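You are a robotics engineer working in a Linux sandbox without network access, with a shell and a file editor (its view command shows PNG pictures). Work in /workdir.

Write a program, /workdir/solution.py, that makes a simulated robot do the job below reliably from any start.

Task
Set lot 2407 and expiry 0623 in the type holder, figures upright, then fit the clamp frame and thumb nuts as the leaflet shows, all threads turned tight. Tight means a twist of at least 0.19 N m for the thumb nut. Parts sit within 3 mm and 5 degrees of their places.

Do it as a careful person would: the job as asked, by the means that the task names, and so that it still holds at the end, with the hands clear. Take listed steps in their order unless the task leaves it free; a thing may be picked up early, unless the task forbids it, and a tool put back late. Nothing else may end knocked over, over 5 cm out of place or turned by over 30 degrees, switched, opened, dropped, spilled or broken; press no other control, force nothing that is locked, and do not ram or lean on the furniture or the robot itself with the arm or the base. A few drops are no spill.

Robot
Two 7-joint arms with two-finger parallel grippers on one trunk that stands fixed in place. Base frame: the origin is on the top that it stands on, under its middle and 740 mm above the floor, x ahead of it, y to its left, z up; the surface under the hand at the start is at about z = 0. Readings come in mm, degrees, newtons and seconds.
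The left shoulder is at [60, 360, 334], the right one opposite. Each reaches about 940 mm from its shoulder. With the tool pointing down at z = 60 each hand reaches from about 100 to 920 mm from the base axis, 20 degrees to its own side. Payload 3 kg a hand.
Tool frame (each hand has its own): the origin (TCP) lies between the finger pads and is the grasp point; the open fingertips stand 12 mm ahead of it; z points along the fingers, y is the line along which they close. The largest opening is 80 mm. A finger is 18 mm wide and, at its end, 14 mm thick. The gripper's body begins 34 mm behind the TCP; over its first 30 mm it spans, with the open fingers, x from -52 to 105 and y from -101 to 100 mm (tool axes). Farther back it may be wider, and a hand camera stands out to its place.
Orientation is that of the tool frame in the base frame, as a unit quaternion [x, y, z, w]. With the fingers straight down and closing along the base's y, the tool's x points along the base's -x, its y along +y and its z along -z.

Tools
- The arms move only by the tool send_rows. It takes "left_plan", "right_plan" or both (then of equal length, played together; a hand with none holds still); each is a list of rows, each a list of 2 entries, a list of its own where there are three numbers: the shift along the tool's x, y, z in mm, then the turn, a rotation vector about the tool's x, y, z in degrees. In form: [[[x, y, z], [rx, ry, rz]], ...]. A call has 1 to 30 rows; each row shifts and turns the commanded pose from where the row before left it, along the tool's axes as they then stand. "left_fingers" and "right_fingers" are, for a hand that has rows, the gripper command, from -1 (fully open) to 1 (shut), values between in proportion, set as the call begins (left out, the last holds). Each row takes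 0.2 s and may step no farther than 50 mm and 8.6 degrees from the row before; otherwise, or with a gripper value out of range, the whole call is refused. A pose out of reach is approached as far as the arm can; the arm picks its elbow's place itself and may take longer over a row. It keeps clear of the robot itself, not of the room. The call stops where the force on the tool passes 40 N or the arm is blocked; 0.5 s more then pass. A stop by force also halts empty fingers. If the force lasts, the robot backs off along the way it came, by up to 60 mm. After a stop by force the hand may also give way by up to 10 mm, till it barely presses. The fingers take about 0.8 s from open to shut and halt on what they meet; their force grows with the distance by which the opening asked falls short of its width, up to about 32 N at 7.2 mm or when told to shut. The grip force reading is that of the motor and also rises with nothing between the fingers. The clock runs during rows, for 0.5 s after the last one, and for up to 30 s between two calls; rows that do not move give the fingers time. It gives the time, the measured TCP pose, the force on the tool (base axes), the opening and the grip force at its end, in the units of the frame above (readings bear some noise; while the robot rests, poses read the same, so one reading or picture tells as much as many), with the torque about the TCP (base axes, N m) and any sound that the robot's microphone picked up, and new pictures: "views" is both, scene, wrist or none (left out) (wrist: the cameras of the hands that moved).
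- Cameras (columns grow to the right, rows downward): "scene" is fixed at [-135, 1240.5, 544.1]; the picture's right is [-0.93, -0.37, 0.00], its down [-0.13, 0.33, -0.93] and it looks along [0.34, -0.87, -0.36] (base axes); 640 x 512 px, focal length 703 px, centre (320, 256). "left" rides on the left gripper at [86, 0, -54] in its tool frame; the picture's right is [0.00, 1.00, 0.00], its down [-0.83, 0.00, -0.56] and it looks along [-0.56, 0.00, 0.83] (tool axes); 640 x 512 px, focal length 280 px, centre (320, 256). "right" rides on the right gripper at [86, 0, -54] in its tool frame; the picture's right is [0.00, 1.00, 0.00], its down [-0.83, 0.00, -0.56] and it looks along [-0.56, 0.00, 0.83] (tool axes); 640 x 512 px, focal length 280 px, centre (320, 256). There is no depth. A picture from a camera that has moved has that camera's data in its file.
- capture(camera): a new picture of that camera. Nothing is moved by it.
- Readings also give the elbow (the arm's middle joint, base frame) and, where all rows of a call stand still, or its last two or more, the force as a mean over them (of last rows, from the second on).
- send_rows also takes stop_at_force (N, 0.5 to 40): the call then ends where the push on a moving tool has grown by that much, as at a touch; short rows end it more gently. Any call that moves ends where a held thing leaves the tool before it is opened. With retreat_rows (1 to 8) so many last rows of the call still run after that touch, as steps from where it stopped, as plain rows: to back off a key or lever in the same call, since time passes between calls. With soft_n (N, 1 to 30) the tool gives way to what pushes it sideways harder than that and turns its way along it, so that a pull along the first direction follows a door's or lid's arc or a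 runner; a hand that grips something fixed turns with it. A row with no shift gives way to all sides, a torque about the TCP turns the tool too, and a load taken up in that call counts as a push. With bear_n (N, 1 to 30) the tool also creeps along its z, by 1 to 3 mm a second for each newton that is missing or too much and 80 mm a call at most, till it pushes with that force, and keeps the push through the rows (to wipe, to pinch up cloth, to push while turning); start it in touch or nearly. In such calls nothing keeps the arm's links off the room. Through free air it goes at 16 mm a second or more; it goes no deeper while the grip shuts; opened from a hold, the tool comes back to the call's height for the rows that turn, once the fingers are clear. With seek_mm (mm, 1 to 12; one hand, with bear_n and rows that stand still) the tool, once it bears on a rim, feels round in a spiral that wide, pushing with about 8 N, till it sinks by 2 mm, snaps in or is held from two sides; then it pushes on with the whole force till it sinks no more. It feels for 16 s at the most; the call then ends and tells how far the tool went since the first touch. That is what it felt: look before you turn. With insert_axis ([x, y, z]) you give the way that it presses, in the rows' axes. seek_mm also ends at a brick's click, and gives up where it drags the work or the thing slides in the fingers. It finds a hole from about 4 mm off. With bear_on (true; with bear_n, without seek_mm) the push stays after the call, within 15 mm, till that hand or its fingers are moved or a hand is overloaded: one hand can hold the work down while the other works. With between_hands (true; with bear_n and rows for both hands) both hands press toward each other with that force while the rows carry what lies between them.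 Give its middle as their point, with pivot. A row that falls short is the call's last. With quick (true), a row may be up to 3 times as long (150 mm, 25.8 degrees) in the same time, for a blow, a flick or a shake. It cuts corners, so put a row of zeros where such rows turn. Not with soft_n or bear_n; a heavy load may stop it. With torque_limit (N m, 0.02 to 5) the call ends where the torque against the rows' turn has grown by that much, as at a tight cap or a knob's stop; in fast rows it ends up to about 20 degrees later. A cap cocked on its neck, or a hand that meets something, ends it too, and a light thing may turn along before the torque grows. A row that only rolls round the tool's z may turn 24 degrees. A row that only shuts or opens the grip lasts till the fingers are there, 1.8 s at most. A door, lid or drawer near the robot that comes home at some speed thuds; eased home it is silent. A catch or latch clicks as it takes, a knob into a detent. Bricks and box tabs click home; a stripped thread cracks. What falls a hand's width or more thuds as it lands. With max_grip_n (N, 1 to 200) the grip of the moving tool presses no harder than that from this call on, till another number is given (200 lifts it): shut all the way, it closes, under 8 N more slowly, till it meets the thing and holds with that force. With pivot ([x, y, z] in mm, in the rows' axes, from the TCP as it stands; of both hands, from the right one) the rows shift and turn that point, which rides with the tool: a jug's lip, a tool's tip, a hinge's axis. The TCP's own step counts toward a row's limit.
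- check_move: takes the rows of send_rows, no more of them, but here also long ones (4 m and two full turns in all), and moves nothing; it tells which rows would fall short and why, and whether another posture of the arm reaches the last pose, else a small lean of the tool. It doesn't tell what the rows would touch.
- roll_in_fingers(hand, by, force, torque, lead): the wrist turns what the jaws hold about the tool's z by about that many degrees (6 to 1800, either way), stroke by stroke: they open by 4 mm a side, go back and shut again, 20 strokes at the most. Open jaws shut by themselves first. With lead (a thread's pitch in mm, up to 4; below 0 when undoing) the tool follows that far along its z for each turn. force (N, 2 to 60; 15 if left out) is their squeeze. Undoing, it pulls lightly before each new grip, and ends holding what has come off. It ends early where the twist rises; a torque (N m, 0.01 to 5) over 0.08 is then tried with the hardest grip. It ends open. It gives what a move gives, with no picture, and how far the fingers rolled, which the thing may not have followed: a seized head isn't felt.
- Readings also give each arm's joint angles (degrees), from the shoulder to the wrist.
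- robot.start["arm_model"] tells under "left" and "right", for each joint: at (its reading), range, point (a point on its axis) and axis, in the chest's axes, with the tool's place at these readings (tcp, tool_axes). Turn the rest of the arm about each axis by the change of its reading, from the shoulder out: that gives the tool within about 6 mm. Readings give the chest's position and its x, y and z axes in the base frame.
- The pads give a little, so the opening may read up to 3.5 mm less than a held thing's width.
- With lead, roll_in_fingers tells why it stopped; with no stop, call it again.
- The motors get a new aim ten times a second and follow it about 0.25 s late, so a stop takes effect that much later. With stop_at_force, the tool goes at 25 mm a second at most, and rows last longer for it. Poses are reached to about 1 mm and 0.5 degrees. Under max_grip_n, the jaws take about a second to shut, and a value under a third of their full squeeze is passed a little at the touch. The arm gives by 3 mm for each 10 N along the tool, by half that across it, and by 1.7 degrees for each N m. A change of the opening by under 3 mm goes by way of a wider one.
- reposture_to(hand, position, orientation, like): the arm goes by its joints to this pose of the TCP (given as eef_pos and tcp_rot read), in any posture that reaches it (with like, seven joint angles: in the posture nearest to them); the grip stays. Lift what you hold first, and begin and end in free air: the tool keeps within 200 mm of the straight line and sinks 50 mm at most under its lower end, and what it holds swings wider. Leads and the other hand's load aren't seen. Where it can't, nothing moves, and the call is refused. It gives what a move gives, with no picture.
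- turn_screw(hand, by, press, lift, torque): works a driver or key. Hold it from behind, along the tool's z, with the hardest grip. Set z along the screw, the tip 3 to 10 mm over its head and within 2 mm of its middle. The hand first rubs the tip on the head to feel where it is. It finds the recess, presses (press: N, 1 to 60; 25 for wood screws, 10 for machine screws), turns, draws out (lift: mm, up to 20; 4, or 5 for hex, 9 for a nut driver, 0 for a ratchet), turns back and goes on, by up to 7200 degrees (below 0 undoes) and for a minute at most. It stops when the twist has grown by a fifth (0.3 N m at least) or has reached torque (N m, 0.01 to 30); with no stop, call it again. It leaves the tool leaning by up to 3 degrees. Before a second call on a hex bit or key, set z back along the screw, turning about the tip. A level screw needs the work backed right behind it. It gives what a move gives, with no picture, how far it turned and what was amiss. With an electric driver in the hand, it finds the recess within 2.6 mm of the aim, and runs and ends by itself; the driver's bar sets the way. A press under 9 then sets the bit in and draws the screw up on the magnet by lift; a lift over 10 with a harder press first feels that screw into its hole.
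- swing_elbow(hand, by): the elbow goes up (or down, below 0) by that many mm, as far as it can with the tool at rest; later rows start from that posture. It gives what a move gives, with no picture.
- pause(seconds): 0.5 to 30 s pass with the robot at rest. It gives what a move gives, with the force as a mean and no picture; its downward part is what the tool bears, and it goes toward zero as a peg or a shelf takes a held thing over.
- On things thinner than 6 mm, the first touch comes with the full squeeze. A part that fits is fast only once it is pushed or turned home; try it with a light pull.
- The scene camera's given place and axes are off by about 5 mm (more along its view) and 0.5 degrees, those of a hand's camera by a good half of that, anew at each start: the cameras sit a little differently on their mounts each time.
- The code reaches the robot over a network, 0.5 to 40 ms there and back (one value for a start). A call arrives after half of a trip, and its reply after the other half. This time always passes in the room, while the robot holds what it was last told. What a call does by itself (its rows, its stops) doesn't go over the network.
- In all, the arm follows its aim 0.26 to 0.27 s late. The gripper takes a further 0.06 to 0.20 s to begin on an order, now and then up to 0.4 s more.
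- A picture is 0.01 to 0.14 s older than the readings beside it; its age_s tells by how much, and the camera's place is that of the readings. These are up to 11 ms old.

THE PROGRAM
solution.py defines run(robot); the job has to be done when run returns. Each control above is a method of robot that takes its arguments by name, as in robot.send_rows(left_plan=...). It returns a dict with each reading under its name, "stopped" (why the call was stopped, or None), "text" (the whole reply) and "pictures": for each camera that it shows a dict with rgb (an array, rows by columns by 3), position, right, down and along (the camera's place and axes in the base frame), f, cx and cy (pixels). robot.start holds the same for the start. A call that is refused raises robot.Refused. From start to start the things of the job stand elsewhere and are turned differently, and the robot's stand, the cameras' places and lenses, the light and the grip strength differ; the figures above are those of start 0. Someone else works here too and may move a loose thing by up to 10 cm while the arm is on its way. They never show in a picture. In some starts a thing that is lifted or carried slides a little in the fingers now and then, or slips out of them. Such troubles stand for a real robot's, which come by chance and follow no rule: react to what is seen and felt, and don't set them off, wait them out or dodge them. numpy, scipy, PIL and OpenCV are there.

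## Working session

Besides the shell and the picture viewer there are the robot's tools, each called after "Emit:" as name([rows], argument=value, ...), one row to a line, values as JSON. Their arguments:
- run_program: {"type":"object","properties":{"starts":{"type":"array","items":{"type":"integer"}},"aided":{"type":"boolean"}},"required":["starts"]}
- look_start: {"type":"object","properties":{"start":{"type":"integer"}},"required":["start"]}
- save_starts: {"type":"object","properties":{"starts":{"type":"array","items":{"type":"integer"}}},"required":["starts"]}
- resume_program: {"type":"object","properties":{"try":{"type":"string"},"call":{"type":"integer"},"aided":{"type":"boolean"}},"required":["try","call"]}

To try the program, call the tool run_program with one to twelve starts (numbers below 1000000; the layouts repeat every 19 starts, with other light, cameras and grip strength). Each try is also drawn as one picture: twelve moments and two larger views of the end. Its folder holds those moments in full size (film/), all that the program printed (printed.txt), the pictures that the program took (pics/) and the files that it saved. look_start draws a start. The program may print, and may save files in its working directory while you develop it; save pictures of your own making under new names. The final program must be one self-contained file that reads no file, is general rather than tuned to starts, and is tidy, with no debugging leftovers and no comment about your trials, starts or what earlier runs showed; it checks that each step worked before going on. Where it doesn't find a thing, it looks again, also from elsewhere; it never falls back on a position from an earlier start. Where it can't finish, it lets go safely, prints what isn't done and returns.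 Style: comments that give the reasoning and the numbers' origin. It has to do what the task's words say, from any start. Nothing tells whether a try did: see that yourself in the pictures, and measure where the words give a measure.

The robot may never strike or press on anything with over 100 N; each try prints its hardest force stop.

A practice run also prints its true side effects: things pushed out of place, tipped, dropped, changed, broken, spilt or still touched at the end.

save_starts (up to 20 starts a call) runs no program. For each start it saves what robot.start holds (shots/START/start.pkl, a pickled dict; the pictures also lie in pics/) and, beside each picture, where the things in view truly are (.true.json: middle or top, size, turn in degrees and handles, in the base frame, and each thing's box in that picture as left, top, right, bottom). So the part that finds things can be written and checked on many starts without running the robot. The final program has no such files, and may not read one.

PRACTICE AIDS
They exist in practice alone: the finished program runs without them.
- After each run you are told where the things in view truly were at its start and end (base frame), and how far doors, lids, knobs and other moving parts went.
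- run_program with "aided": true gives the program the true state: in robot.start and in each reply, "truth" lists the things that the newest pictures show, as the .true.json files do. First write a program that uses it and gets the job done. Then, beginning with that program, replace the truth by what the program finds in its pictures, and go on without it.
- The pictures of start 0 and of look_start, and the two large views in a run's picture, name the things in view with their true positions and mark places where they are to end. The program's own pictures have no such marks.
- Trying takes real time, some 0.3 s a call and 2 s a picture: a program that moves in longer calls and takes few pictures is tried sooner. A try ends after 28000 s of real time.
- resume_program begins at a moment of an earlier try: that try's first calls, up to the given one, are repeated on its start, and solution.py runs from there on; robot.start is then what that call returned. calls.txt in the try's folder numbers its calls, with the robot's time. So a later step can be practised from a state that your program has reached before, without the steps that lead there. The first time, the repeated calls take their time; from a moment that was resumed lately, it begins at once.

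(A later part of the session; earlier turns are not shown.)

```bash
cd /workdir; cat src/80_job.py
```

```text
# ---------------------------------------------------------------------------
# Looking round, and taking parts up and putting them down.
# ---------------------------------------------------------------------------

STAND_OFF = 55.0  # from here the camera sees a part whole, ahead of the fingertips
EMPTY = 4.0  # an opening that no part leaves: the thinnest is 8 mm, and the pads give by 3.5
CARRY_HEIGHT = STUD_TOP + TRAVEL_GAP + 6  # of a carried part's underside

# Places to photograph, as (x, y, lean of the hand); the right hand takes their mirror images.
OVERVIEW = ((480, 380, 15), (480, 110, 15), (225, 70, 34), (260, 330, 34))
OUTSKIRTS = ((540, 500, 20), (330, 540, 34), (150, 540, 34), (110, 140, 25), (380, 130, 34))


def backed(pose, by):
    return pose @ Pose((0, 0, -by))


def rolled(pose, degrees):
    return pose @ Pose((0, 0, 0), rot(2, degrees))


def screwed(tool, pivot, angles):
    """The poses of a tool that follows a nut clockwise down its thread, about the vertical through `pivot`."""
    return [flat_pose(*pivot[:2], -PITCH * a / 360, -a) @ tool.shifted(-pivot * (1, 1, 0)) for a in angles]


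def way_in(tool, goal, stroke):
    return screwed(tool, goal.p, range(0, stroke + 1, 24))


class Berth:
    """Where a part is to be fitted: in one of the goal poses, with room to turn it there by `stroke`."""

    def __init__(self, rig, kind, goals, stroke=0):
        self.rig, self.goals, self.stroke = rig, goals, stroke
        self.known = {}
        self.ways = []  # (cost, hand, grip, goal), best first
        for hand, grip in product(HANDS, grips(kind, goals[:1], 'fitting')):
            effort = self.effort(hand, grip)
            if effort:
                self.ways.append((grip.cost + effort[0], hand, grip, effort[1]))
        self.ways.sort(key=lambda way: way[0])
        self.least_cost = self.ways[0][0] if self.ways else np.inf

    def effort(self, hand, grip):
        """(cost, goal) of the best goal that a hand can reach with this grip, or None."""
        found = []
        for goal in self.goals:
            tool = goal @ grip.tool
            key = hand, tuple((12 * tool.R).round().flat)
                self.known[key] = self.rig.posture_for(hand, [tool.shifted(45 * Z)] + way_in(tool, goal, self.stroke))
            if self.known[key]:
                found.append((self.known[key][0], goal))
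        return min(found, key=lambda f: f[0], default=None)


class Worker:
    def __init__(self, robot):
        self.scene = Scene()
        self.rig = Rig(robot, self.scene.room)
        self.held = None  # the part in the fingers
        self.grip = None  # how it was taken
        self.inside = None  # its pose in the tool frame
        self.scene_of_work = None  # where to look first after a trouble
        self.searches = 0
        self.missed = []  # tool poses at which the fingers did not get hold of a part

    @property
    def hand(self):
        return self.rig.active

    # Finding things

    def look(self, target, distance, wish, hands=HANDS):
        view = self.rig.look(target, distance, wish, hands)
        return [view] if view else []

    def photograph(self):
        return self.scene.prepare(self.rig.photograph(self.hand))

    def overview(self):
        """Pictures of the whole table, each time from other places. At 285 mm a pixel is a millimetre."""
        places, shift = (OVERVIEW, OUTSKIRTS)[self.searches % 2], (0, 45, -45)[self.searches // 2 % 3]
        self.searches += 1
        views = []
        for hand in sorted(HANDS, key=lambda hand: hand != self.hand):
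            for x, y, lean in places:
                views += self.look(vec(x, SIDE[hand] * y + shift, 0), 285, facing(shift, lean), (hand,))
        return views

    def two_views(self, place, distance):
        views = self.look(place, distance, lambda yaw, lean, sight: abs(lean - 25) / 12)
        for first in views[:1]:
            views += self.look(place, distance - 30, lambda yaw, lean, sight:
                               abs(angle_between(sight, first.camera.R[:, 2]) - 35) / 8 + abs(lean - 10) / 20)
        return [self.scene.prepare(view) for view in views]

    def take_stock(self, views):
        """Brings the scene up to date. While a nut is missing, whatever could be one gets a closer look."""
        scene = self.scene
        scene.update(views)
        for place in scene.stray_nuts(views)[:3] if scene.count('nut') < len(STUDS_Y) else ():
            if scene.count('nut') < len(STUDS_Y):
                scene.add_stray_nut(self.two_views(place, 175), place)

    def search(self):
        self.take_stock([self.scene.prepare(view) for view in self.overview()])

    def review(self, place):
        """Looks at a place from far enough to take in 150 mm round it."""
        self.take_stock(self.two_views(place, 230))

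    # Planning

    @staticmethod
    def room_for(tool, grip, room, openings):
        """(opening, cost) with which the hand can come in to a pose; `openings` are over the part's width."""
        way = [backed(tool, d) for d in (0, 10, 25, 40, STAND_OFF)]
        for cost, extra in enumerate(openings):
            gaps = hand_boxes(grip.width + extra).gap(np.array([w.p for w in way]), np.array([w.R for w in way]), room)
            if gaps.min() > FLOOR_GAP - 0.6:
                return grip.width + extra, 0.7 * cost
        return None

    def pick_options(self, part, candidates, pose=None, hands=HANDS, enough=6):
        """(cost, hand, grip, opening, joints at the stand-off) for the grips that can be taken, best first."""
        pose, others, options = pose or part.pose, self.scene.room(part), []
        # The fingers have to get past a type's own foot too, which is wider than its head.
        room = Boxes.join([others, TYPE.at(pose)]) if part.kind == 'type' else others
        for grip in candidates:
            if len(options) >= enough and grip.cost > min(o[0] for o in options) - 1:
                break
            tool = pose @ grip.tool
            fits = (foot_gap(tool) > SELF_GAP and grip.shut.gap(tool.p[None], tool.R[None], others)[0] > 0
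                    and self.room_for(tool, grip, room, (16, 10, 6)))
            misses = sum(tool.is_near(missed, 8, 10) for missed in self.missed)
            for hand in hands if fits and misses < 3 else ():
                effort = self.rig.effort(hand, [backed(tool, STAND_OFF), tool])
                if effort:
                    options.append((grip.cost + fits[1] + effort[0] + 2 * misses, hand, grip, fits[0], effort[1]))
        return sorted(options, key=lambda option: option[0])

    def plan_fitting(self, part, berth, pose=None):
        """The best way to pick a part up, where it is or from a given pose, and fit it with the same grip.

        Its cost leaves out what any way into that berth would cost.
        """
        pose, plans = pose or part.pose, []
        candidates = grips(part.kind, [pose, berth.goals[0]], 'fitting') if pose.R[2, 2] > UPRIGHT_COSINE else []
        for hand in HANDS:
            usable = [grip for grip in candidates if berth.effort(hand, grip)]
            for cost, _, grip, opening, q in self.pick_options(part, usable, pose, (hand,), 4):
                effort, goal = berth.effort(hand, grip)
                plans.append((cost + effort - berth.least_cost, hand, grip, opening, q, goal))
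        return min(plans, key=lambda plan: plan[0], default=None)

    def plan_moving(self, part, berth):
        """The best way to pick a part up and put it down upright on a free spot, ready for its berth if it has one.

        Failing that, it is laid where it can be stood up from: on its side, or just as it lies now.
        """
        spots = self.scene.free_spots(part, berth.goals[0].p if berth else part.middle)
        if part.upright and not berth:  # it is only in the way
            spots = [(cost, spot) for cost, spot in spots if norm(spot - part.middle) > 45]
        halfway = [] if part.upright else ON_ITS_SIDE[part.kind] + [Rest(part.kind, part.pose.R)]
        for choice in (UPRIGHT[part.kind], halfway):
            best = None
            for rest in choice:
                if choice is UPRIGHT[part.kind]:
                    sequel = berth and partial(self.plan_fitting, part, berth)
                else:
                    sequel = partial(self.plan_righting, part, self.righting_grips(part.kind, rest.pose))
                options = self.pick_options(part, grips(part.kind, [part.pose, rest.let_go], 'moving'))
                for cost, hand, grip, opening, q in options[:6]:
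                    budget = best[0] - rest.cost - cost if best else np.inf
                    place = self.plan_putting(part, hand, grip, rest, spots, sequel, budget)
                    if place:
                        best = (rest.cost + cost + place[0], hand, grip, opening, q, place[1], rest)
            if best:
                return best
        return None

    def plan_righting(self, part, candidates, pose):
        return next(iter(self.pick_options(part, candidates, pose, enough=1)), None)

    @staticmethod
    def righting_grips(kind, pose):
        found = [grip for rest in UPRIGHT[kind] for grip in grips(kind, [pose, rest.let_go], 'moving')]
        return sorted(found, key=lambda grip: grip.cost)[:4]

    def plan_putting(self, part, hand, grip, rest, spots, sequel, budget):
        """(cost, pose) of the best spot and heading at which a hand can put a part down, if that is within budget.

        sequel(pose) plans the step after. It has to exist, and counts as far as it is awkward.
        """
        room, best = self.scene.room(part), None
        standing = room.above(1)
        for spot_cost, spot in spots:
            places = []
            for place in (flat_pose(*spot, yaw) for yaw in range(0, 360, 30) if spot_cost < budget - 0.5):
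                goal = place @ rest.let_go
                tool = goal @ grip.tool
                found = (SHAPES[part.kind].gap(goal.p[None], goal.R[None], standing)[0] > 10
                         and self.room_for(tool, grip, room, (16,))
                         and self.rig.posture_for(hand, [backed(tool, STAND_OFF), tool]))
                if found:
                    places.append((spot_cost + found[0], place))
            for cost, place in sorted(places, key=lambda p: p[0]):
                after = cost < budget and (sequel(place @ rest.pose) if sequel else (0,))
                if after and cost + max(after[0] - 2.5, 0) < budget:
                    budget = cost + max(after[0] - 2.5, 0)
                    best = budget, place
        return best

    def plan_salvaging(self, part):
        """Like plan_moving, for a part that is cornered or leans on something: any hold, and down as it falls."""
        scene, up = self.scene, part.pose.R[:, 2]
        # A frame on its edge topples beyond 13 degrees.
        rest = Rest(part.kind, part.pose.R, 18 * np.cross(up, Z) * (part.kind == 'frame'))
        spots = [(cost, spot) for cost, spot in scene.free_spots(part, part.middle)
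                 if part.kind == 'frame' or np.diff(scene.crowding(part, np.array([spot, part.middle])))[0] > 0.3]
        off_the_table = (grip for grip in rough_grips(part)
                         if grip.shut.at(rest.let_go @ grip.tool).corners()[:, 2].min() > FLOOR_GAP)
        for option in self.pick_options(part, off_the_table) if spots else ():
            place = self.plan_putting(part, *option[1:3], rest, spots, None, np.inf)
            if place:
                return *option, place[1], rest
        return None

    # Handling

    def take(self, part, hand, grip, opening, q):
        self.scene_of_work = part.middle
        self.rig.travel(hand, q)
        self.rig.set_fingers(hand, opening)
        if not part.placed:  # a nut on its stud cannot have strayed
            self.take_aim(part, grip)
        self.close_on(part, grip, opening)

    def take_aim(self, part, grip):
        """A last look from close by: someone may have moved the part meanwhile."""
        scene, view, figure, planned = self.scene, self.photograph(), part.figure, part.pose
        if not scene.confirm(part, [view]):
            scene.parts.remove(part)
            self.missed.append(planned @ grip.tool)  # it may only be hidden from this side
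            raise Trouble(f'the {part.kind} is not where it was')
        if part.kind == 'type' and scene.read(part, [view]):
            reversed_ = part.pose.R[:, 0] @ planned.R[:, 0] < 0
            if figure is not None and (part.figure != figure or reversed_ and figure != '0'):
                raise Trouble('the figure reads differently from close by')
            if reversed_:
                part.pose, part.figure = part.pose @ HALF_TURN, figure

    def close_on(self, part, grip, opening):
        rig, scene, hand, tool = self.rig, self.scene, self.hand, part.pose @ grip.tool
        rig.check_way(hand, [tool])
        # The last 18 mm, beside the part, go by touch; 6 N is well over the force reading's noise of 1 N.
        if rig.feel(hand, tool, 18, 6) and norm(rig.pose(hand).p - tool.p) > 3:
            scene.parts.remove(part)
            self.missed.append(tool)
            raise Trouble('the fingers met something on their way in')
        rig.send(hand, [STILL] * 6, 0)
        log('gripped', rig.opening(hand), rig.reading[f'{hand}_grasp_force'], tool.inverse()(rig.pose(hand).p))
        scene.parts.remove(part)
        self.grip = grip
        if not self.grip_is_true():
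            self.missed.append(tool)
            rig.set_fingers(hand, opening)
            raise Trouble(f'the fingers did not close on the {part.kind} as they should')
        # The pads square the part up and centre it between them; along them it stays where it was.
        inside = grip.tool.inverse()
        error = (rig.pose(hand).inverse() @ part.pose)(grip.centre) - inside(grip.centre)
        self.hold(part, inside.shifted(error * (1, 0, 1)))

    def pick(self, part, *how):
        self.take(part, *how)
        if self.scene.on_block(part):
            self.draw_out(part)
        self.rig.rise(self.hand, CARRY_HEIGHT)
        self.check_grip()

    def draw_out(self, part):
        """Lifts a part that may sit in a pocket or on the studs, giving way sideways so that it does not jam."""
        rig, start = self.rig, self.rig.aims[self.hand]
        stopped = rig.send(self.hand, rig.rows(start, start.shifted(20 * Z), 1.25), soft_n=2, stop_at_force=15)
        log('   drawn', stopped, rig.pose(self.hand).p - start.p)
        if stopped:
            self.missed.append(start)
            self.release(part.pose)
            raise Trouble(f'the {part.kind} is stuck')

    def hold(self, part, inside):
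        self.held, self.inside = part, inside
        self.rig.load = SHAPES[part.kind].at(inside)

    def grip_is_true(self):
        return -self.grip.give < self.rig.opening(self.hand) - self.grip.width < 1.5

    def check_grip(self):
        if not self.grip_is_true():
            raise Trouble(f'the {self.held.kind} has slipped')

    def carry(self, goal, aside=0, stroke=0):
        """Takes the held part to over a goal pose, in a posture that lets the hand go down and turn there."""
        rig, tool = self.rig, goal @ self.inside.inverse()
        lowest = rig.outline(rig.opening(self.hand)).at(tool).corners()[:, 2].min()
        way = [tool.shifted(aside + (CARRY_HEIGHT - lowest) * Z)] + way_in(tool, goal, stroke)
        found = rig.posture_for(self.hand, way, rig.joints(self.hand))
        if not found:
            raise Trouble('the place is out of reach')
        rig.travel(self.hand, found[1])
        rig.check_way(self.hand, way[1:])

    def inspect(self):
        """Looks how far the held part has slid or swivelled between the pads. False if it can't be made out."""
        view, kind, middle = self.photograph(), self.held.kind, self.inside(self.grip.centre)
        if view.opening < EMPTY:
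            raise Trouble(f'the {kind} has slipped')

        def fit(x, z, swivel, loose):
            start = Pose(middle + (x, 0, z), rot(1, swivel)) @ self.inside.shifted(-middle)
            freedom = leeway((3, 0.3, 3), (0.1, loose, 0.1), view.tool.R)
            quality, pose = self.scene.refine(kind, [view], view.tool @ start, freedom)
            seen = view.tool.inverse() @ pose
            slid, swivelled = norm(seen(self.grip.centre) - middle), norm(rotvec(seen.R @ self.inside.R.T))
            # The bolder a fit, the better it has to be.
            return quality - 0.008 * (loose + slid) - 0.002 * swivelled, quality, seen

        fits = [fit(0, 0, 0, 0.1), fit(0, 0, 0, 4)]
        for swivels, loose in (((0,), 0.1), ((0, -15, 15, -35, 35), 4)):
            if max(found[1] for found in fits) < SURE_FIT[kind]:
                fits += [fit(*start, loose) for start in product((-10, -5, 0, 5, 10), (-4, 0, 4, 8, 12), swivels)]
        _, quality, seen = max(fits, key=lambda found: found[0])
        log('in hand', kind, round(fits[0][1], 2), round(quality, 2), len(fits), seen(self.grip.centre) - self.inside(self.grip.centre), rotvec(seen.R @ self.inside.R.T), self.rig.opening(self.hand))
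        if quality > GOOD_FIT[kind]:
            self.hold(self.held, seen)
        return quality > GOOD_FIT[kind]

    def is_down(self, goal, slack):
        """Whether the held part is at its goal pose, or no more than `slack` above it."""
        offset = goal.inverse()((self.rig.pose(self.hand) @ self.inside).p)
        log('   offset', offset)
        return offset[2] < slack and norm(offset[:2]) < 6

    def release(self, pose):
        """Lets the held part go, taking it to be at this pose, and backs off."""
        rig, part = self.rig, self.held
        rig.set_fingers(self.hand, max(self.grip.width, rig.opening(self.hand)) + 10)
        self.held = rig.load = None
        part.pose = pose
        self.scene.parts.append(part)
        self.scene_of_work = part.middle
        rig.line(self.hand, backed(rig.aims[self.hand], STAND_OFF), 10)

    def put_down(self, goal, comes_to_rest):
        rig, part = self.rig, self.held
        self.carry(goal)
        unsure = 0 if self.inspect() else 15  # unseen, it may hang lower by half its length
        tool = goal @ self.inside.inverse()
        rig.line(self.hand, tool.shifted(35 * Z), 12)
        rig.feel(self.hand, tool.shifted(-4 * Z), 12 + unsure, 3)
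        self.release(comes_to_rest)
        view = self.photograph()
        if not self.scene.confirm(part, [view]):
            raise Trouble(f'the {part.kind} is not as it was put down')
        if part.kind == 'type':
            self.scene.read(part, [view])

    def move(self, part, plan, budget=np.inf):
        """Carries out a plan to put a part elsewhere, if there is one within budget."""
        log('move plan', part.kind, part.figure, part.middle, part.pose.R[:, 2], plan and (round(plan[0], 1), plan[1], round(plan[2].width), 'ROUGH' * bool(plan[2].give != 4.5), plan[5].p, [round(angle_between((p @ plan[2].tool).R[:, 2], -Z)) for p in (part.pose, plan[5] @ plan[6].let_go)], round(angle_between(plan[6].let_go.R[:, 2], Z))))
        if not plan or plan[0] > budget:
            return False
        self.pick(part, *plan[1:5])
        place, rest = plan[5:]
        part.outings += 1
        self.put_down(place @ rest.let_go, place @ rest.pose)
        return True

    def bring_out(self, parts, berth):
        """Gets one of these parts upright and into the open, or a step nearer to that."""
        def distance(other):
            return min(norm(other.middle - part.middle) for part in parts)

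        neighbours = [other for other in self.scene.loose()
                      if other not in parts and other.kind != 'frame' and other.outings < 2 and distance(other) < 120]
        for group, bound_for in ((parts, berth), (sorted(neighbours, key=distance), None)):
            if (any(self.move(part, self.plan_moving(part, bound_for)) for part in group)
                    or any(self.move(part, self.plan_salvaging(part)) for part in group)):
                return
        self.rig.shunned.clear()
        self.missed.clear()
        self.scene_of_work = parts[0].middle
        raise Trouble(f'there is no way to take hold of the {parts[0].kind}')

    def get_clear(self):
        """Leaves the working hand empty and up in the air."""
        rig, part = self.rig, self.held
        if self.hand is None:
            return
        if part and part.placed:  # a nut on its thread must not be pulled
            self.release(part.pose)
        elif part and rig.opening(self.hand) < EMPTY:
            self.held = rig.load = None
            self.scene_of_work = rig.pose(self.hand).p * (1, 1, 0)
        rig.rise(self.hand, CARRY_HEIGHT)
        if self.held:
            rest = Rest(part.kind, part.pose.R)
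            spots = self.scene.free_spots(part, rig.pose(self.hand).p)
            place = self.plan_putting(part, self.hand, self.grip, rest, spots, None, np.inf)
            goal = place[1] @ rest.pose if place else part.pose
            self.put_down(goal, goal)

    def recover(self):
        """After a trouble: gets clear and looks what has become of things. Further troubles may come of it."""
        for _ in range(3):
            try:
                self.get_clear()
                if self.scene_of_work is not None:
                    self.review(self.scene_of_work)
                return
            except Exception as trouble:
                log('TROUBLE in recovery:', trouble, traceback.format_exc() * (not isinstance(trouble, Trouble)))
                print(f'getting clear: {trouble}')
```

```bash
cd /workdir; cat src/90_steps.py
```

```text
# ---------------------------------------------------------------------------
# The steps of the leaflet.
# ---------------------------------------------------------------------------

TRIES = 40  # for any one step; standing a part up or looking for it counts, so one slip can take four
AWKWARD = 6.5  # the cost of a plan that leaves the hand next to no room; an easy one costs under 1

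LONG_STROKE, SHORT_STROKE = 120, 48  # degrees that the wrist turns a nut in one grip
# Twists in N m. A nut runs down with under 0.05. The pads slip on its knurl at 0.3 to 0.4.
SEATING_TWIST, FINAL_TWIST, PROOF_TWIST = 0.15, 0.4, 0.24


class Job(Worker):
    def __init__(self, robot):
        super().__init__(robot)
        self.steps = {'withdrawing the hands': self.withdraw, 'finding the type holder': self.survey,
                      'laying the parts out': self.lay_out}
        self.steps.update({self.type_step(slot): partial(self.set_type, slot) for slot in range(len(CODE))})
        self.steps.update({'proofreading the code': self.proofread, 'the clamp frame': self.fit_frame,
                           'the thumb nut at the LOT end': partial(self.fit_nut, STUDS_Y[0]),
                           'the thumb nut at the EXP end': partial(self.fit_nut, STUDS_Y[1])})
        self.done = set()
        self.types = {}  # by pocket
        self.first_views = []

    @staticmethod
    def type_step(slot):
        return f'figure {CODE[slot]} in pocket {slot + 1}'

    def undone(self):
        return [name for name in self.steps if name not in self.done]

    def work(self):
        """Always takes the first step that is not done. A step returns True once it has checked its result."""
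        tries = dict.fromkeys(self.steps, TRIES)
        while self.undone() and tries[self.undone()[0]]:
            name = self.undone()[0]
            tries[name] -= 1
            log('==', name)
            try:
                if self.held:  # looking and taking would open the fingers
                    self.get_clear()
                elif self.steps[name]():
                    self.done.add(name)
            except Exception as trouble:  # not only Trouble: a fit may break down on a poor picture
                print(f'{name}: {trouble}')
                log('TROUBLE', trouble, traceback.format_exc() * (not isinstance(trouble, Trouble)))
                self.recover()

    def finish(self):
        """Leaves the hands empty and clear."""
        for _ in range(3):
            try:
                self.get_clear()
                if self.hand:
                    self.rig.travel(self.hand, PARKED, parking=True)
                return
            except Exception as trouble:
                print(f'parking: {trouble}')

    def withdraw(self):
        self.rig.withdraw()
        return True

    def survey(self):
        scene, views = self.scene, self.first_views
        views += self.overview()
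        if not scene.find_leaflet(views) and self.searches < 2:
            return False
        for view in views:
            scene.prepare(view)
        if not scene.find_holder(views):
            return False
        self.calibrate(views)
        scene.furnish()
        scene.find_board(views)
        scene.find_spares(views)
        scene.update(views)
        while not scene.is_complete() and self.searches < 3:  # a part not seen is a part in the way
            self.search()
        del scene.fixed['unknown']
        log('PARTS', scene.holder.p, scene.holder.yaw, *[f'\n  {p.kind} {p.figure} {p.middle} {p.pose.R[:, 2]}' for p in scene.parts])
        return True

    def calibrate(self, earlier):
        """Fits each camera's mount, and the holder's pose, to the pockets seen from three sides.

        The mounts are millimetres off the data sheet, and a type has 0.45 mm of play in its pocket.
        """
        scene, views, poses = self.scene, {}, []
        for hand in sorted(HANDS, key=lambda hand: hand != self.hand):
            views[hand] = [view for view in earlier if view.hand == hand]
            for y, yaw, lean in ((50, 0, 20), (0, -90 * SIDE[hand], 0), (-50, 180, 10)):
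                target = scene.holder((0, y, BLOCK_TOP))
                views[hand] += map(scene.prepare, self.look(target, 150, facing(yaw, lean), (hand,)))
            pose, self.rig.mounts[hand], quality = calibrate_camera(views[hand], scene.holder)
            log('calibrated', hand, pose.p, round(pose.yaw, 2), round(quality, 2))
            poses.append(pose)
            # A true calibration has nine tenths of the edge points in place, and both hands agree to 0.4 mm.
            if quality < 0.75 or norm(pose.p - poses[0].p) > 1.2:
                raise Trouble(f'the {hand} camera could not be calibrated')
        scene.holder = flat_pose(*(poses[0].p + poses[1].p)[:2] / 2, 0, heading(poses[0].R[:, 0] + poses[1].R[:, 0]))

    def lay_out(self):
        """Brings out the parts that the hand could not get at once the holder is full."""
        scene = self.scene
        scene.fixed['full holder'] = FULL_HOLDER.at(scene.holder)
        cornered = [part for part in scene.loose()
                    if part.outings < 3 and scene.fixed['holder'].distance(part.middle).min() < 100
                    and not self.pick_options(part, grips(part.kind, [part.pose], 'moving'), enough=1)]
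        del scene.fixed['full holder']
        for part in cornered[:1]:
            log('cornered', part.kind, part.middle)
            part.outings += 1
            self.move(part, self.plan_moving(part, None) or self.plan_salvaging(part))
        return not cornered

    def fetch(self, parts, berth):
        """Picks up one of the parts, for the one of the berth's goal poses that is returned.

        Where something else has to be done first, that is done and None is returned.
        """
        scene = self.scene
        in_the_way = [part for part in scene.loose() if scene.on_block(part)]
        if not parts:
            self.search()
            return None
        if np.isinf(berth.least_cost):
            self.rig.shunned.clear()
            raise Trouble('neither hand reaches the place')
        plans = [(plan, part) for part in parts if in_the_way in ([], [part])
                 for plan in [self.plan_fitting(part, berth)] if plan]
        log('fit plans', *[f'{plan[0]:.1f} {plan[1]} {part.middle.round()} lean {angle_between(plan[2].tool.R[:, 2], -Z):.0f}' for plan, part in plans])
        if plans:
            plan, part = min(plans, key=lambda p: p[0][0] + norm(p[1].middle - berth.goals[0].p) / 400)
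            if plan[0] > AWKWARD and not part.outings and self.move(part, self.plan_moving(part, berth), plan[0] - 3):
                return None
            self.pick(part, *plan[1:5])
            return plan[5]
        if in_the_way:
            self.bring_out(in_the_way, None)
        else:
            self.bring_out(sorted(parts, key=lambda part: not part.upright), berth)
        return None

    def seat(self, goal, depth, slack, stroke=0):
        """Brings the held part over its place and presses it the last `depth` mm, less `slack`, into it."""
        rig, hand, kind = self.rig, self.hand, self.held.kind
        for _ in range(2):
            # Beside the block a type is seen against the table, not against the brass of those already set.
            self.carry(goal, self.scene.holder.R @ vec(30 * (kind == 'type'), 0, 0), stroke)
            if not self.inspect() or not self.grip_is_true():
                raise Trouble(f'the {kind} has shifted in the fingers')
            tool = goal @ self.inside.inverse()
            rig.line(hand, tool.shifted((depth + 22) * Z), 8)
            if rig.feel(hand, tool.shifted((depth + 3) * Z), 19, 6):
                self.scene_of_work = goal.p
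                raise Trouble(f'something is in the way of the {kind}')
            # Straight down, in the tool's axes, and with far less than it takes to shift a part in the pads.
            push = {'bear_n': 8, 'insert_axis': (-tool.R[2]).tolist()}
            rig.send(hand, [STILL] * 10, **push)
            for radius in (2.5, 4.5):  # the arm is good to 1 mm, which is more than the play
                if not self.is_down(goal, slack) and self.grip_is_true():
                    rig.send(hand, [STILL] * 6, seek_mm=radius, **push)
            self.check_grip()
            if self.is_down(goal, slack):
                return
            rig.rise(hand, CARRY_HEIGHT)
        raise Trouble(f'the {kind} does not go into its place')

    def is_in_place(self, part, goal):
        """Whether a picture shows a part in its place: one from where the hand is, or else from another side."""
        self.scene_of_work = part.middle
        if self.scene.sits_at(part, goal, [self.photograph()]):
            return True
        return any(self.scene.sits_at(part, goal, [self.scene.prepare(view)])
                   for yaw in (0, 180) for view in self.look(part.middle, 140, facing(yaw, 10)))

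    def fit(self, parts, berth, depth, slack):
        """Puts one of the types, or the frame, into its berth and returns it. None if something else came first."""
        for part, goal in product(parts, berth.goals):  # one that slipped from the fingers may have fallen into place
            if part.pose.is_near(goal, 3, 6) and self.is_in_place(part, goal):
                part.pose, part.placed = goal, True
                return part
        goal, part = self.fetch(parts, berth), self.held
        if goal:
            self.seat(goal, depth, slack)
            self.release(goal)
            part.placed = self.is_in_place(part, goal)
            if not part.placed:
                raise Trouble(f'the {part.kind} is not seen in its place')
        return part

    def set_type(self, slot):
        scene, figure, pocket = self.scene, CODE[slot], self.scene.pocket(slot)
        types = [part for part in scene.loose('type') if part.figure == figure]
        unread = [part for part in scene.loose('type') if part.figure is None]
        either_way = Berth(self.rig, 'type', [pocket, pocket @ HALF_TURN])
        if unread and not types:
            for part in [part for part in unread if part.upright][:1]:
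                self.review(part.middle)
                if part.figure or part not in scene.parts:
                    return False
            self.bring_out(unread, either_way)
            return False
        # A nought is the same either way up.
        berth = either_way if figure == '0' else Berth(self.rig, 'type', [pocket])
        self.types[slot] = self.fit(types, berth, BLOCK_TOP - POCKET_FLOOR, 3)
        return self.types[slot] is not None

    def proofread(self):
        """Reads the whole code again before the frame locks it in."""
        scene = self.scene
        self.scene_of_work = scene.holder.p
        views = [scene.prepare(view) for y in (45, -45)  # over the middle of each group
                 for view in self.look(scene.holder((0, y, 48)), 140, facing(0, 25))]
        if not views:
            raise Trouble('the holder cannot be looked at')
        for slot, part in self.types.items():
            pocket = scene.pocket(slot)
            part.placed = (scene.sits_at(part, part.pose, views) and scene.read(part, views)
                           and part.figure == CODE[slot]
                           and (part.figure == '0' or part.pose.R[:, 0] @ pocket.R[:, 0] > 0))
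            if not part.placed:
                self.done.discard(self.type_step(slot))
        if not all(part.placed for part in self.types.values()):
            raise Trouble('the code does not read as it should')
        return True

    def fit_frame(self):
        seat = self.scene.holder.shifted(BLOCK_TOP * Z)
        berth = Berth(self.rig, 'frame', [seat, seat @ HALF_TURN])
        return self.fit(self.scene.loose('frame'), berth, STUD_TOP - BLOCK_TOP, 2) is not None

    def fit_nut(self, y):
        seat = self.scene.nut_seat(y)
        berth = Berth(self.rig, 'nut', [rolled(seat, yaw) for yaw in range(0, 360, 30)], LONG_STROKE)
        if berth.least_cost > AWKWARD:  # close to an arm's foot the hand has little room to turn
            berth = Berth(self.rig, 'nut', berth.goals, SHORT_STROKE)
        nut = self.scene.nut_on(y)
        if nut:
            self.take_again(nut, berth)
        else:
            goal = self.fetch(self.scene.loose('nut'), berth)
            if not goal:
                return False
            nut, thread = self.held, STUD_TOP - seat.p[2]
            self.seat(goal, thread, THREAD_START + 1 - seat.p[2], berth.stroke)
            nut.pose, nut.placed = goal, True
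        if not self.screw_down(nut.pose, berth.stroke):
            # If it comes off at a light pull, the thread has not taken, and it is put on afresh.
            nut.placed = self.rig.feel(self.hand, self.rig.aims[self.hand].shifted(10 * Z), 10, 4)
            raise Trouble('the nut does not come tight')
        self.release(nut.pose)
        if not self.is_in_place(nut, nut.pose):
            raise Trouble('the nut is not seen down on the frame')
        return True

    def take_again(self, nut, berth):
        """Grips a nut that is already on its stud. The pads are long enough for any height on the thread."""
        for _, hand, grip, nut.pose in berth.ways:
            for option in self.pick_options(nut, [grip], hands=(hand,)):
                return self.take(nut, *option[1:])
        self.rig.shunned.clear()
        self.missed.clear()
        raise Trouble('neither hand reaches the nut')

    def turn_nut(self, pivot, degrees, step, twist):
        """Grips, and turns clockwise about a vertical line. Returns (angle turned, whether the twist stopped it)."""
        rig, hand = self.rig, self.hand
        start = rig.aims[hand]
        rows = rig.rows_through(start, screwed(start, pivot, range(step, degrees + 1, step)))
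        stopped = rig.send(hand, [STILL] + rows, 0, torque_limit=twist)
        log('   turn', round(wrap(start.yaw - rig.pose(hand).yaw)), rig.pose(hand).p, rig.reading[f'{hand}_ft_force'], rig.reading[f'{hand}_wrist_torque'], rig.opening(hand))
        self.check_grip()
        return wrap(start.yaw - rig.pose(hand).yaw), bool(stopped) and 'torque' in stopped

    def turn_back(self, home, pivot):
        """Opens by 4.5 mm a side and goes back for the next stroke."""
        rig, hand = self.rig, self.hand
        back = wrap(home.yaw - rig.aims[hand].yaw)
        way = screwed(home, pivot, np.linspace(back, 0, 2 + int(abs(back) / 8)))
        stopped = rig.send(hand, [STILL] + rig.rows_through(rig.aims[hand], way), self.grip.width + 9)
        if stopped:
            raise Trouble(stopped)

    def screw_down(self, goal, span):
        """Runs the held nut down its stud and tightens it, stroke by stroke. Returns whether it came tight."""
        rig, hand = self.rig, self.hand
        start, turned = rig.aims[hand], 0.0
        pivot, home = (start @ self.inside).p, goal @ self.grip.tool

        def stroke(degrees, step, twist):
            nonlocal pivot, turned
            if turned:
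                pivot = goal.p
                self.turn_back(home.shifted(max(start.p[2] - home.p[2] - PITCH * turned / 360, 0) * Z), pivot)
            angle, firm = self.turn_nut(pivot, degrees, step, twist)
            turned += max(angle, 10)
            return firm

        # Six turns bring it down on the frame; nine leave room for a late start of the thread.
        while turned < 9 * 360:
            if stroke(span, 8, SEATING_TWIST):
                for _ in range(2):
                    stroke(SHORT_STROKE, 6, FINAL_TWIST)
                if stroke(SHORT_STROKE, 4, PROOF_TWIST):
                    log('   tight after', turned)
                    return True
        return False


def run(robot):
    job = Job(robot)
    job.work()
    job.finish()
    if job.undone():
        print('Not done: ' + '; '.join(job.undone()))
    else:
        print('The code is set, the frame is on and both nuts are tight.')
```

```bash
cd /workdir; cat src/20_arms.py src/60_rig.py
```

```text
# ---------------------------------------------------------------------------
# The arms: kinematics and what they take up.
# ---------------------------------------------------------------------------

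HANDS = ('left', 'right')
SIDE = {'left': 1.0, 'right': -1.0}

# Link lengths and joint ranges are those of robot.start["arm_model"]. They are written for the
# right arm; in its joint readings the left arm is the mirror image.
SHOULDER = vec(60, -360, 334)
UPPER_ARM, FOREARM, WRIST_TO_TCP = vec(82.5, 0, 316), vec(-82.5, 0, 384), vec(-88, 0, 207)
JOINT_LOW = vec(-164, -99, -164, 6, -164, -33, -209)
JOINT_HIGH = vec(164, 99, 164, 174, 164, 179, 119)
# Leaning back with the hand 600 mm up, an idle arm leaves the whole table to the other one.
PARKED = vec(20, -42, 0, 118, 0, 84, 20)
RAISED = vec(30, -27, 0, 147, 0, 60, 30)  # pointing down from 330 mm over the table

FINGERTIP = 12.0  # the fingertips stand this far ahead of the TCP
FINGER_HALF_WIDTH = 9.0
OPEN = 80.0

# The camera mast between the arms, as balls (centre, radius). These and the balls round the links
# are sized by where check_move halts, which is 30 mm short of the robot's own body.
MAST = [((-10, 0, 30), 32), ((-20, 0, 70), 28)] + [((-62, 0, z), 24) for z in range(110, 1100, 40)]
SELF_GAP, SELF_GAP_SURE, SELF_GAP_EASY = 26.0, 36.0, 55.0  # between the first two, it may halt


def mirror(hand):
    return np.diag([1.0, -SIDE[hand], 1.0])


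def hand_boxes(opening):
    """The gripper in its tool frame: the data sheet's spans, split up where the hand is hollow."""
    spans = [(-32, 32, -101, 101, -100, -34),  # palm
             (-52, -32, -101, 101, -70, -41),  # its back
             (72, 88, -18, 18, -80, -46),  # camera, in two steps as it sits aslant
             (72, 105, -18, 18, -80, -55),
             (32, 80, -12, 12, -100, -58),  # camera stalk
             (-46, 46, -46, 46, -150, -100)]  # flange
    for s in (-1, 1):
        inner = s * opening / 2
        spans += [(-9, 9, inner, inner + 14 * s, -2, FINGERTIP),
                  (-10, 10, inner, inner + 20 * s, -16, -2),
                  (-11, 11, inner, inner + 27 * s, -34, -16)]
    return Boxes.spanning(*spans)


# Balls round the links: (link, centre in that link's frame, radius), from the base to the gripper.
LINK_BALLS = ([(0, (0, 0, -284), 79), (0, (-80, 0, -290), 85)]
              + [(0, (0, 0, z), 69) for z in (-234, -190, -140, -90)]
              + [(1, (0, y, 0), 68) for y in (-65, 0, 65)]
              + [(2, c, 64) for c in ((0, 0, 110), (0, 0, 190), (30, 0, 270))]
              + [(3, (0, y, 0), 62) for y in (-55, 55)]
              + [(3, (-82.5, 0, z), 62) for z in (90, 160)]
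              + [(4, (0, 0, -140), 68), (4, (0, 0, -70), 72), (4, (0, 0, 0), 72)]
              + [(4, (0, 70, -80), 42), (4, (0, 82, 0), 44)]  # the wrist is held from one side
              + [(5, (-88, 0, -10), 46), (5, (-88, 0, 50), 55)]
              + [(6, (-9, 0, -60), 44), (6, (0, -75, -61), 31), (6, (0, 75, -61), 31),
                 (6, (90, 0, -62), 21), (6, (0, 0, -20), 26)])
BALL_LINKS, BALL_CENTRES, BALL_RADII = (np.array(column) for column in zip(*LINK_BALLS))


def forward(hand, q):
    """TCP places, tool orientations and link ball centres for joint readings (..., 7)."""
    R1 = rot(2, q[..., 0])
    R2 = R1 @ rot(1, q[..., 1]) @ rot(2, q[..., 2])
    elbow = SHOULDER + apply(R2, UPPER_ARM)
    R3 = R2 @ rot(1, q[..., 3])
    wrist = elbow + apply(R3, FOREARM)
    R4 = R3 @ rot(2, q[..., 4])
    R5 = R4 @ rot(1, q[..., 5])
    tcp, R6 = wrist + apply(R5, WRIST_TO_TCP), R5 @ rot(2, q[..., 6])
    links = [(SHOULDER, np.broadcast_to(np.eye(3), R1.shape)), (SHOULDER, R1), (SHOULDER, R2),
             (elbow, R3), (wrist, R4), (wrist, R5), (tcp, R6)]
    M = mirror(hand)  # the links themselves are alike on both arms, so they are mirrored twice
    balls = np.stack([links[k][0] + apply(links[k][1], M @ c) for k, c, _ in LINK_BALLS], -2)
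    return tcp @ M, M @ R6 @ M, balls @ M


def postures(hand, pose):
    """The joint readings that reach a tool pose, in closed form for every 2 degrees of joint 7."""
    M = mirror(hand)
    j7 = np.arange(JOINT_LOW[6] + 2, JOINT_HIGH[6] - 1, 2)
    R5 = M @ pose.R @ M @ rot(2, -j7)
    reach = M @ pose.p - apply(R5, WRIST_TO_TCP) - SHOULDER
    # The distance from shoulder to wrist fixes the elbow's bend.
    cosine = ((reach ** 2).sum(1) - UPPER_ARM @ UPPER_ARM - FOREARM @ FOREARM) / (2 * norm(UPPER_ARM) * norm(FOREARM))
    j4 = np.degrees(np.arccos(np.clip(cosine, -1, 1))) + angle_between(UPPER_ARM, FOREARM)
    # The same line, seen from the forearm and from the wrist, fixes joints 5 and 6.
    seen3, seen5 = apply(rot(1, -j4), UPPER_ARM) + FOREARM, apply(flip(R5), reach)
    ratio = seen3[:, 2] / np.hypot(seen5[:, 0], seen5[:, 2])
    found = []
    for branch in (-1, 1):
        j6 = wrap(np.degrees(branch * np.arccos(np.clip(ratio, -1, 1)) - np.arctan2(seen5[:, 0], seen5[:, 2])))
        j5 = wrap(heading(seen3.T) - heading(apply(rot(1, j6), seen5).T))
        R2 = R5 @ rot(1, -j6) @ rot(2, -j5) @ rot(1, -j4)
        for s in (-1, 1):
            j1, j3 = heading(s * R2[:, :2, 2].T), heading((-s * R2[:, 2, 0], s * R2[:, 2, 1]))
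            j2 = s * np.degrees(np.arccos(np.clip(R2[:, 2, 2], -1, 1)))
            found.append(np.stack([j1, j2, j3, j4, j5, j6, j7], 1)[(abs(cosine) < 1) & (abs(ratio) < 1)])
    q = np.concatenate(found)
    return q[((q > JOINT_LOW + 2) & (q < JOINT_HIGH - 2)).all(1)]


def strain(q):
    """How awkward postures are: near a joint's end, nearly stretched, or swung far round."""
    room = np.minimum(q - JOINT_LOW, JOINT_HIGH - q) / vec(25, 25, 25, 10, 25, 20, 20)
    return (3 * (np.maximum(1 - room, 0) ** 2).sum(-1) + (np.maximum(55 - q[..., 3], 0) / 15) ** 2
            + 0.5 * ((q[..., [0, 2, 4]] / 100) ** 2).sum(-1))


def self_gap(hand, q, other_q):
    """Least gap of an arm, in n postures, to its own lower links, the mast and the other arm."""
    balls = forward(hand, q)[2]
    fixed = np.vstack([forward(other_hand(hand), other_q)[2], [c for c, _ in MAST]])
    fixed_radii = np.concatenate([BALL_RADII, [r for _, r in MAST]])
    moving, wrist, lower = BALL_LINKS >= 2, BALL_LINKS >= 4, BALL_LINKS <= 2
    nearest = (cdist(balls[:, moving].reshape(-1, 3), fixed) - fixed_radii).min(1)
    to_others = nearest.reshape(len(q), -1) - BALL_RADII[moving]
    apart = norm(balls[:, wrist, None] - balls[:, None, lower], axis=-1)
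    to_itself = apart - BALL_RADII[wrist, None] - BALL_RADII[lower]
    return np.minimum(to_others.min(1), to_itself.min((1, 2)))


def foot_gap(pose):
    """Least gap of a gripper to the arms' fixed feet; a quick first test of a tool pose."""
    gripper, foot = BALL_LINKS == 6, BALL_LINKS == 0
    balls = pose(BALL_CENTRES[gripper])
    balls[:, 1] = -abs(balls[:, 1])
    apart = norm(balls[:, None] - SHOULDER - BALL_CENTRES[foot], axis=-1)
    return (apart - BALL_RADII[gripper, None] - BALL_RADII[foot]).min()


def link_gap(hand, q, room):
    """Least gap, up to 50 mm, of an arm's moving links without the gripper to the things in the room."""
    arm = (BALL_LINKS >= 2) & (BALL_LINKS <= 5)
    balls = forward(hand, q)[2][:, arm]
    near = room.above((balls[..., 2] - BALL_RADII[arm]).min() - 50)
    return (near.distance(balls) - BALL_RADII[arm, None]).min((1, 2), initial=50)


def other_hand(hand):
    return 'left' if hand == 'right' else 'right'


# ---------------------------------------------------------------------------
# Moving the arms. One arm works at a time while the other is parked.
# ---------------------------------------------------------------------------

STILL = [[0, 0, 0], [0, 0, 0]]
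TRAVEL_GAP = 18.0  # kept between a travelling hand or its load and the things on the table
TALL_GAP = 45.0  # from the leaflet and the wall, which the hand passes at speed


class Trouble(Exception):
    """A step did not work; the caller looks again and tries anew."""


class Rig:
    def __init__(self, robot, room):
        self.robot, self.reading = robot, robot.start
        self.room = room  # returns the boxes of everything on the table
        self.mounts = {hand: NOMINAL_MOUNT for hand in HANDS}
        # Rows add to the commanded pose, and the measured one scatters round that by 0.5 mm.
        # Correcting from the measured pose would double the scatter, so the commands are tallied.
        self.aims = {hand: self.pose(hand) for hand in HANDS}
        self.active = None
        self.load = None  # boxes of what the active hand holds, in its tool frame
        self.shunned = []  # (hand, tool pose, gap to the robot's body) where the robot would not go
        self.random = np.random.default_rng(0)

    # Readings

    def pose(self, hand):
        return Pose(self.reading[f'{hand}_eef_pos'], Rotation.from_quat(self.reading[f'{hand}_tcp_rot']).as_matrix())

    def joints(self, hand):
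        return np.array(self.reading[f'{hand}_joint angles'], float)

    def opening(self, hand):
        return float(self.reading[f'{hand}_finger_gap'])

    def call(self, control, arm, **arguments):
        """Runs a control that moves one arm; returns why it was stopped, or None."""
        try:
            self.reading = getattr(self.robot, control)(**arguments)
        except self.robot.Refused as refusal:
            raise Trouble(f'{control} was refused: {refusal}') from None
        self.aims[arm] = self.pose(arm)
        return self.reading['stopped']

    def expect(self, hand, aim):
        if aim.is_near(self.pose(hand), 3, 2):
            self.aims[hand] = aim

    # Straight moves

    def send(self, hand, rows, opening=None, **options):
        if opening is not None:
            options[f'{hand}_fingers'] = float(np.clip(1 - 2 * opening / OPEN, -1, 1))
        aim = self.aims[hand]
        for shift, spin in rows:
            aim = aim @ Pose(shift, turn(spin))
        stopped = self.call('send_rows', hand, **{f'{hand}_plan': rows}, **options)
        if 'bear_n' in options:
            aim = Pose((*aim.p[:2], self.pose(hand).p[2]), aim.R)
        if not stopped and 'seek_mm' not in options:
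            self.expect(hand, aim)
        return stopped

    @staticmethod
    def rows(start, goal, step, turn_step=6.0):
        """Equal rows that take the tool straight from start to goal."""
        shift, spin = goal.p - start.p, rotvec(start.R.T @ goal.R)
        n = max(1, int(np.ceil(max(norm(shift) / step, norm(spin) / turn_step))))
        return [[(shift @ start.R @ turn(spin * i / n) / n).tolist(), (spin / n).tolist()] for i in range(n)]

    def rows_through(self, start, goals):
        """One row to each of these poses in turn."""
        return [self.rows(a, b, np.inf, np.inf)[0] for a, b in zip([start] + goals, goals)]

    def line(self, hand, goal, step=20.0):
        """Moves straight to goal by `step` a row. After a push the tally can be off, so a miss is made good once."""
        for _ in range(2):
            rows = self.rows(self.aims[hand], goal, step)
            for i in range(0, len(rows), 30):
                stopped = self.send(hand, rows[i:i + 30])
                if stopped:
                    raise Trouble(stopped)
            if norm(self.pose(hand).p - goal.p) < 3:
                return
            log('line missed', self.pose(hand).p - goal.p, self.reading['text'][-200:].replace('\n', ' '))
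        raise self.shun(hand, goal)

    def feel(self, hand, goal, last, force):
        """Goes straight to goal, the last millimetres slowly and only till the push grows by `force`.

        A stop takes effect 0.25 s late: at 1.25 mm a row that is 1.5 mm, or 5 N more.
        Returns whether it met something.
        """
        way = self.aims[hand].p - goal.p
        if norm(way) > last + 2:
            self.line(hand, goal.shifted(last * unit(way)), 8)
        rows = self.rows(self.aims[hand], goal, 1.25)
        return any(self.send(hand, rows[i:i + 30], stop_at_force=force) for i in range(0, len(rows), 30))

    def can_follow(self, hand, goals):
        """Asks the robot whether it can follow straight lines through these poses."""
        rows = self.rows_through(self.pose(hand), goals)
        return 'fall short' not in self.robot.check_move(**{f'{hand}_plan': rows})['text']

    def check_way(self, hand, goals):
        if not self.can_follow(hand, goals):
            raise self.shun(hand, goals[-1])

    def shun(self, hand, pose):
        """Keeps later plans away from a pose, and from equally tight ones near it. Returns the trouble to raise."""
        q = postures(hand, pose)
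        gap = self_gap(hand, q[abs(q - self.joints(hand)).max(1).argsort()[:1]], PARKED).min(initial=np.inf)
        self.shunned.append((hand, pose, gap if gap < SELF_GAP_SURE + 5 else 0))
        log('SHUN', hand, pose.p, round(pose.yaw), pose.R[:, 2], self.joints(hand).round(), round(gap))
        return Trouble(f'the {hand} arm does not get there')

    def set_fingers(self, hand, opening, **options):
        # Still rows give the fingers their 0.8 s for the full stroke and up to 0.4 s to begin.
        rows = 3 + int(abs(opening - self.opening(hand)) / 20)
        return self.send(hand, [STILL] * rows, opening, **options)

    def photograph(self, hand):
        """A picture with the arm at rest, so that it belongs to the pose read beside it."""
        self.send(hand, [STILL] * 2, views='wrist')
        return View(self.reading['pictures'][hand], hand, self.pose(hand), self.opening(hand), self.mounts)

    # Choosing postures

    def outline(self, opening):
        """The gripper with whatever it holds."""
        return Boxes.join([hand_boxes(opening)] + ([self.load] if self.load else []))

    def posture_for(self, hand, poses, near=None):
        """(cost, joints) of the best posture at the first pose that leads on through the others.

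        It is worked out backwards from the last pose. The poses lie close together, so a joint
        that changes by 35 degrees from one to the next means that the arm would have to flip.
        """
        needed = SELF_GAP
        for (arm, bad, gap), pose in product(self.shunned, poses):
            if arm == hand and pose.is_near(bad, 3.5, 8):
                return None
            if norm(pose.p - bad.p) < 15:
                needed = max(needed, gap + 1.5)
        if min(map(foot_gap, poses)) < needed:
            return None
        room, onward, q = self.room(), None, None
        for pose in reversed(poses):
            later, q = q, postures(hand, pose)
            if not len(q):
                return None
            q = q[np.argsort(strain(q))[:90]]
            gap = self_gap(hand, q, PARKED)
            cost = strain(q) + (np.maximum(SELF_GAP_EASY - gap, 0) / 17) ** 2 + 1.5 * np.maximum(SELF_GAP_SURE - gap, 0)
            if onward is not None:
                change = abs(q[:, None] - later).max(-1)
                cost = cost + np.where(change < 35, onward + (change / 25) ** 2, np.inf).min(1)
            keep = (gap > needed) & (link_gap(hand, q, room) > 8) & np.isfinite(cost)
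            if not keep.any():
                return None
            q, onward = q[keep], cost[keep]
        cost = onward / len(poses)
        if near is not None:
            cost = cost + abs(q - near) @ vec(1, 1, 1, 1, 1, 1, 0.4) / 500
        return cost.min(), q[cost.argmin()]

    def effort(self, hand, poses):
        """Like posture_for, but counting the way there from where the arms are now."""
        found = self.posture_for(hand, poses, self.joints(hand) if hand == self.active else PARKED)
        return found and (found[0] + 0.4 * (hand != self.active), found[1])

    # Travelling by the joints

    def sweep_is_clear(self, hand, room, q0, q1, to_anywhere=False):
        """Whether the joints can go straight from q0 to q1. A tight spot is put up with if it is where
        the sweep begins, or where it has to end."""
        rough = forward(hand, np.linspace(q0, q1, 7))[2]
        q = np.linspace(q0, q1, 3 + int(norm(np.diff(rough, axis=0), axis=-1).max(1).sum() / 20))  # every 20 mm
        p, R, _ = forward(hand, q)
        along = unit(p[-1] - p[0])
        nearest = p[0] + np.clip((p - p[0]) @ along, 0, norm(p[-1] - p[0]))[:, None] * along
        # reposture_to takes a way of its own once the tool strays 200 mm or sinks 50 mm.
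        if norm(p - nearest, axis=1).max() > 160 or p[:, 2].min() < min(p[0, 2], p[-1, 2]) - 35:
            return False
        outline, tall = self.outline(self.opening(hand)), room.above(150)
        for gaps, wanted in ((outline.gap(p, R, room), TRAVEL_GAP), (link_gap(hand, q, room), TRAVEL_GAP),
                             (outline.gap(p, R, tall, TALL_GAP), TALL_GAP), (link_gap(hand, q, tall), TALL_GAP),
                             (self_gap(hand, q, self.joints(other_hand(hand))), 40.0)):
            if gaps.min() < min(wanted, gaps[0] - 1, np.inf if to_anywhere else gaps[-1] - 1):
                return False
        return True

    def open_air(self, hand, q0, q1, spread):
        """A random posture, roughly between two others, with the hand well over the table."""
        share, pull = self.random.random((2, 60, 1))
        q = q0 + share * (q1 - q0)
        q[:, :6] += pull * (RAISED[:6] - q[:, :6])
        q = np.clip(q + self.random.normal(0, spread, q.shape), JOINT_LOW + 10, JOINT_HIGH - 10)
        p = forward(hand, q)[0]
        return q[(abs(p - (330, 0, 380)) < (200, 600, 260)).all(1).argmax()]

    def route(self, hand, start, goal):
        """Postures that lead from start to goal. Trees of clear sweeps grow from both ends till they meet."""
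        clear = partial(self.sweep_is_clear, hand, self.room())
        trees = [[start]], [[goal]]  # a tree is a list of ways from its root
        way = [start, goal] if clear(start, goal) else None
        for attempt in range(600):
            if way:
                break
            mine, theirs = trees[attempt % 2], trees[1 - attempt % 2]
            target = self.open_air(hand, start, goal, min(3 + attempt / 4, 45))
            stem = min(mine, key=lambda known: norm(known[-1] - target))
            steps = (stem[-1] + share * (target - stem[-1]) for share in (1, 0.4, 0.12))
            q = next((q for q in steps if clear(stem[-1], q, to_anywhere=True)), None)
            if q is not None:
                mine.append(stem + [q])
                for other in sorted(theirs, key=lambda known: norm(known[-1] - q))[:3]:
                    if not way and clear(q, other[-1]):
                        way = (mine[-1] + other[::-1])[::(1, -1)[attempt % 2]]
        if not way:
            raise self.shun(hand, Pose(*forward(hand, goal)[:2]))
        stops = [0]
        while stops[-1] < len(way) - 1:  # leave out what isn't needed
            here = stops[-1]
            stops.append(next(i for i in range(len(way) - 1, 0, -1) if i == here + 1 or clear(way[here], way[i])))
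        return [way[i] for i in stops[1:]]

    def travel(self, hand, goal, parking=False):
        """Takes an arm to a posture, after parking the other arm."""
        if self.active not in (None, hand):
            self.travel(self.active, PARKED, parking=True)
        self.active = hand
        for q in self.route(hand, self.joints(hand), goal):
            self.hop(hand, q)
        if parking:
            self.active = None

    def hop(self, hand, q, splits=3):
        """One sweep of the joints. A refused sweep is halved, till a straight line is much the same."""
        p, R, _ = forward(hand, q)
        try:
            stopped = self.call('reposture_to', hand, hand=hand, position=p.tolist(),
                                orientation=Rotation.from_matrix(R).as_quat().tolist(), like=q.tolist())
            self.expect(hand, Pose(p, R))
        except Trouble:
            if not Pose(p, R).is_near(self.pose(hand), 90, 45):
                if not splits:
                    raise self.shun(hand, Pose(p, R)) from None
                self.hop(hand, (self.joints(hand) + q) / 2, splits - 1)
                return self.hop(hand, q, splits - 1)
            self.check_way(hand, [Pose(p, R)])
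            return self.line(hand, Pose(p, R), 30)
        if stopped:
            raise Trouble(stopped)

    def withdraw(self):
        """From the start poses, which may be just over the leaflet: up and back, then park."""
        for hand in HANDS:
            start = self.pose(hand)
            self.line(hand, Pose((start.p[0] - 40, start.p[1], max(start.p[2], 340) + 60), start.R), 40)
        for hand in HANDS:
            self.travel(hand, PARKED, parking=True)

    def rise(self, hand, height):
        """Up, till all of the gripper and its load is at that height; aslant where an arm's foot is in the way."""
        start = self.aims[hand]
        lift = height - self.outline(self.opening(hand)).at(start).corners()[:, 2].min()
        if lift > 1:
            away = unit((start.p - SHOULDER * (1, -np.sign(start.p[1]), 1)) * (1, 1, 0))
            goals = [start.shifted(lift * (Z + slant * away)) for slant in (0, 0.3, 0.7)]
            self.line(hand, next((goal for goal in goals if self.can_follow(hand, [goal])), goals[0]), 12)

    # Looking

    def look(self, target, distance, wish, hands=HANDS, opening=OPEN):
        """Photographs a point from the reachable camera pose that best suits wish(yaw, lean, sight).

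        wish gives a cost, or None to rule the pose out. Returns None where there is no such pose.
        """
        room, options = self.room(), []
        for yaw, lean in product(range(-180, 180, 15), (-20, -10, 0, 10, 20, 34, 45)):
            camera = Pose((0, 0, 0), down(yaw, lean)) @ NOMINAL_MOUNT
            sight = camera.R[:, 2]
            cost = wish(yaw, lean, sight)
            if cost is not None:
                options.append((cost, Pose(target - distance * sight - camera.p, down(yaw, lean))))
        options.sort(key=lambda option: option[0])
        gaps = hand_boxes(opening).gap(np.array([o.p for _, o in options]), np.array([o.R for _, o in options]), room)
        found = []
        for (cost, pose), gap in zip(options, gaps):
            if len(found) >= 8 or found and cost > min(f[0] for f in found):
                break
            if gap > TRAVEL_GAP:
                efforts = [(self.effort(hand, [pose]), hand) for hand in hands]
                found += [(cost + e[0], hand, e[1]) for e, hand in efforts if e]
        for _, hand, q in sorted(found, key=lambda f: f[0])[:4]:
            try:
                self.travel(hand, q)
                if abs(self.opening(hand) - opening) > 3:
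                    self.set_fingers(hand, opening)
                return self.photograph(hand)
            except Trouble:
                continue
        return None


def facing(yaw_wanted, lean_wanted):
    """A wish for Rig.look: this way of holding the hand, or the nearest that can be had."""
    return lambda yaw, lean, sight: abs(wrap(yaw - yaw_wanted)) / 25 + abs(lean - lean_wanted) / 12
```

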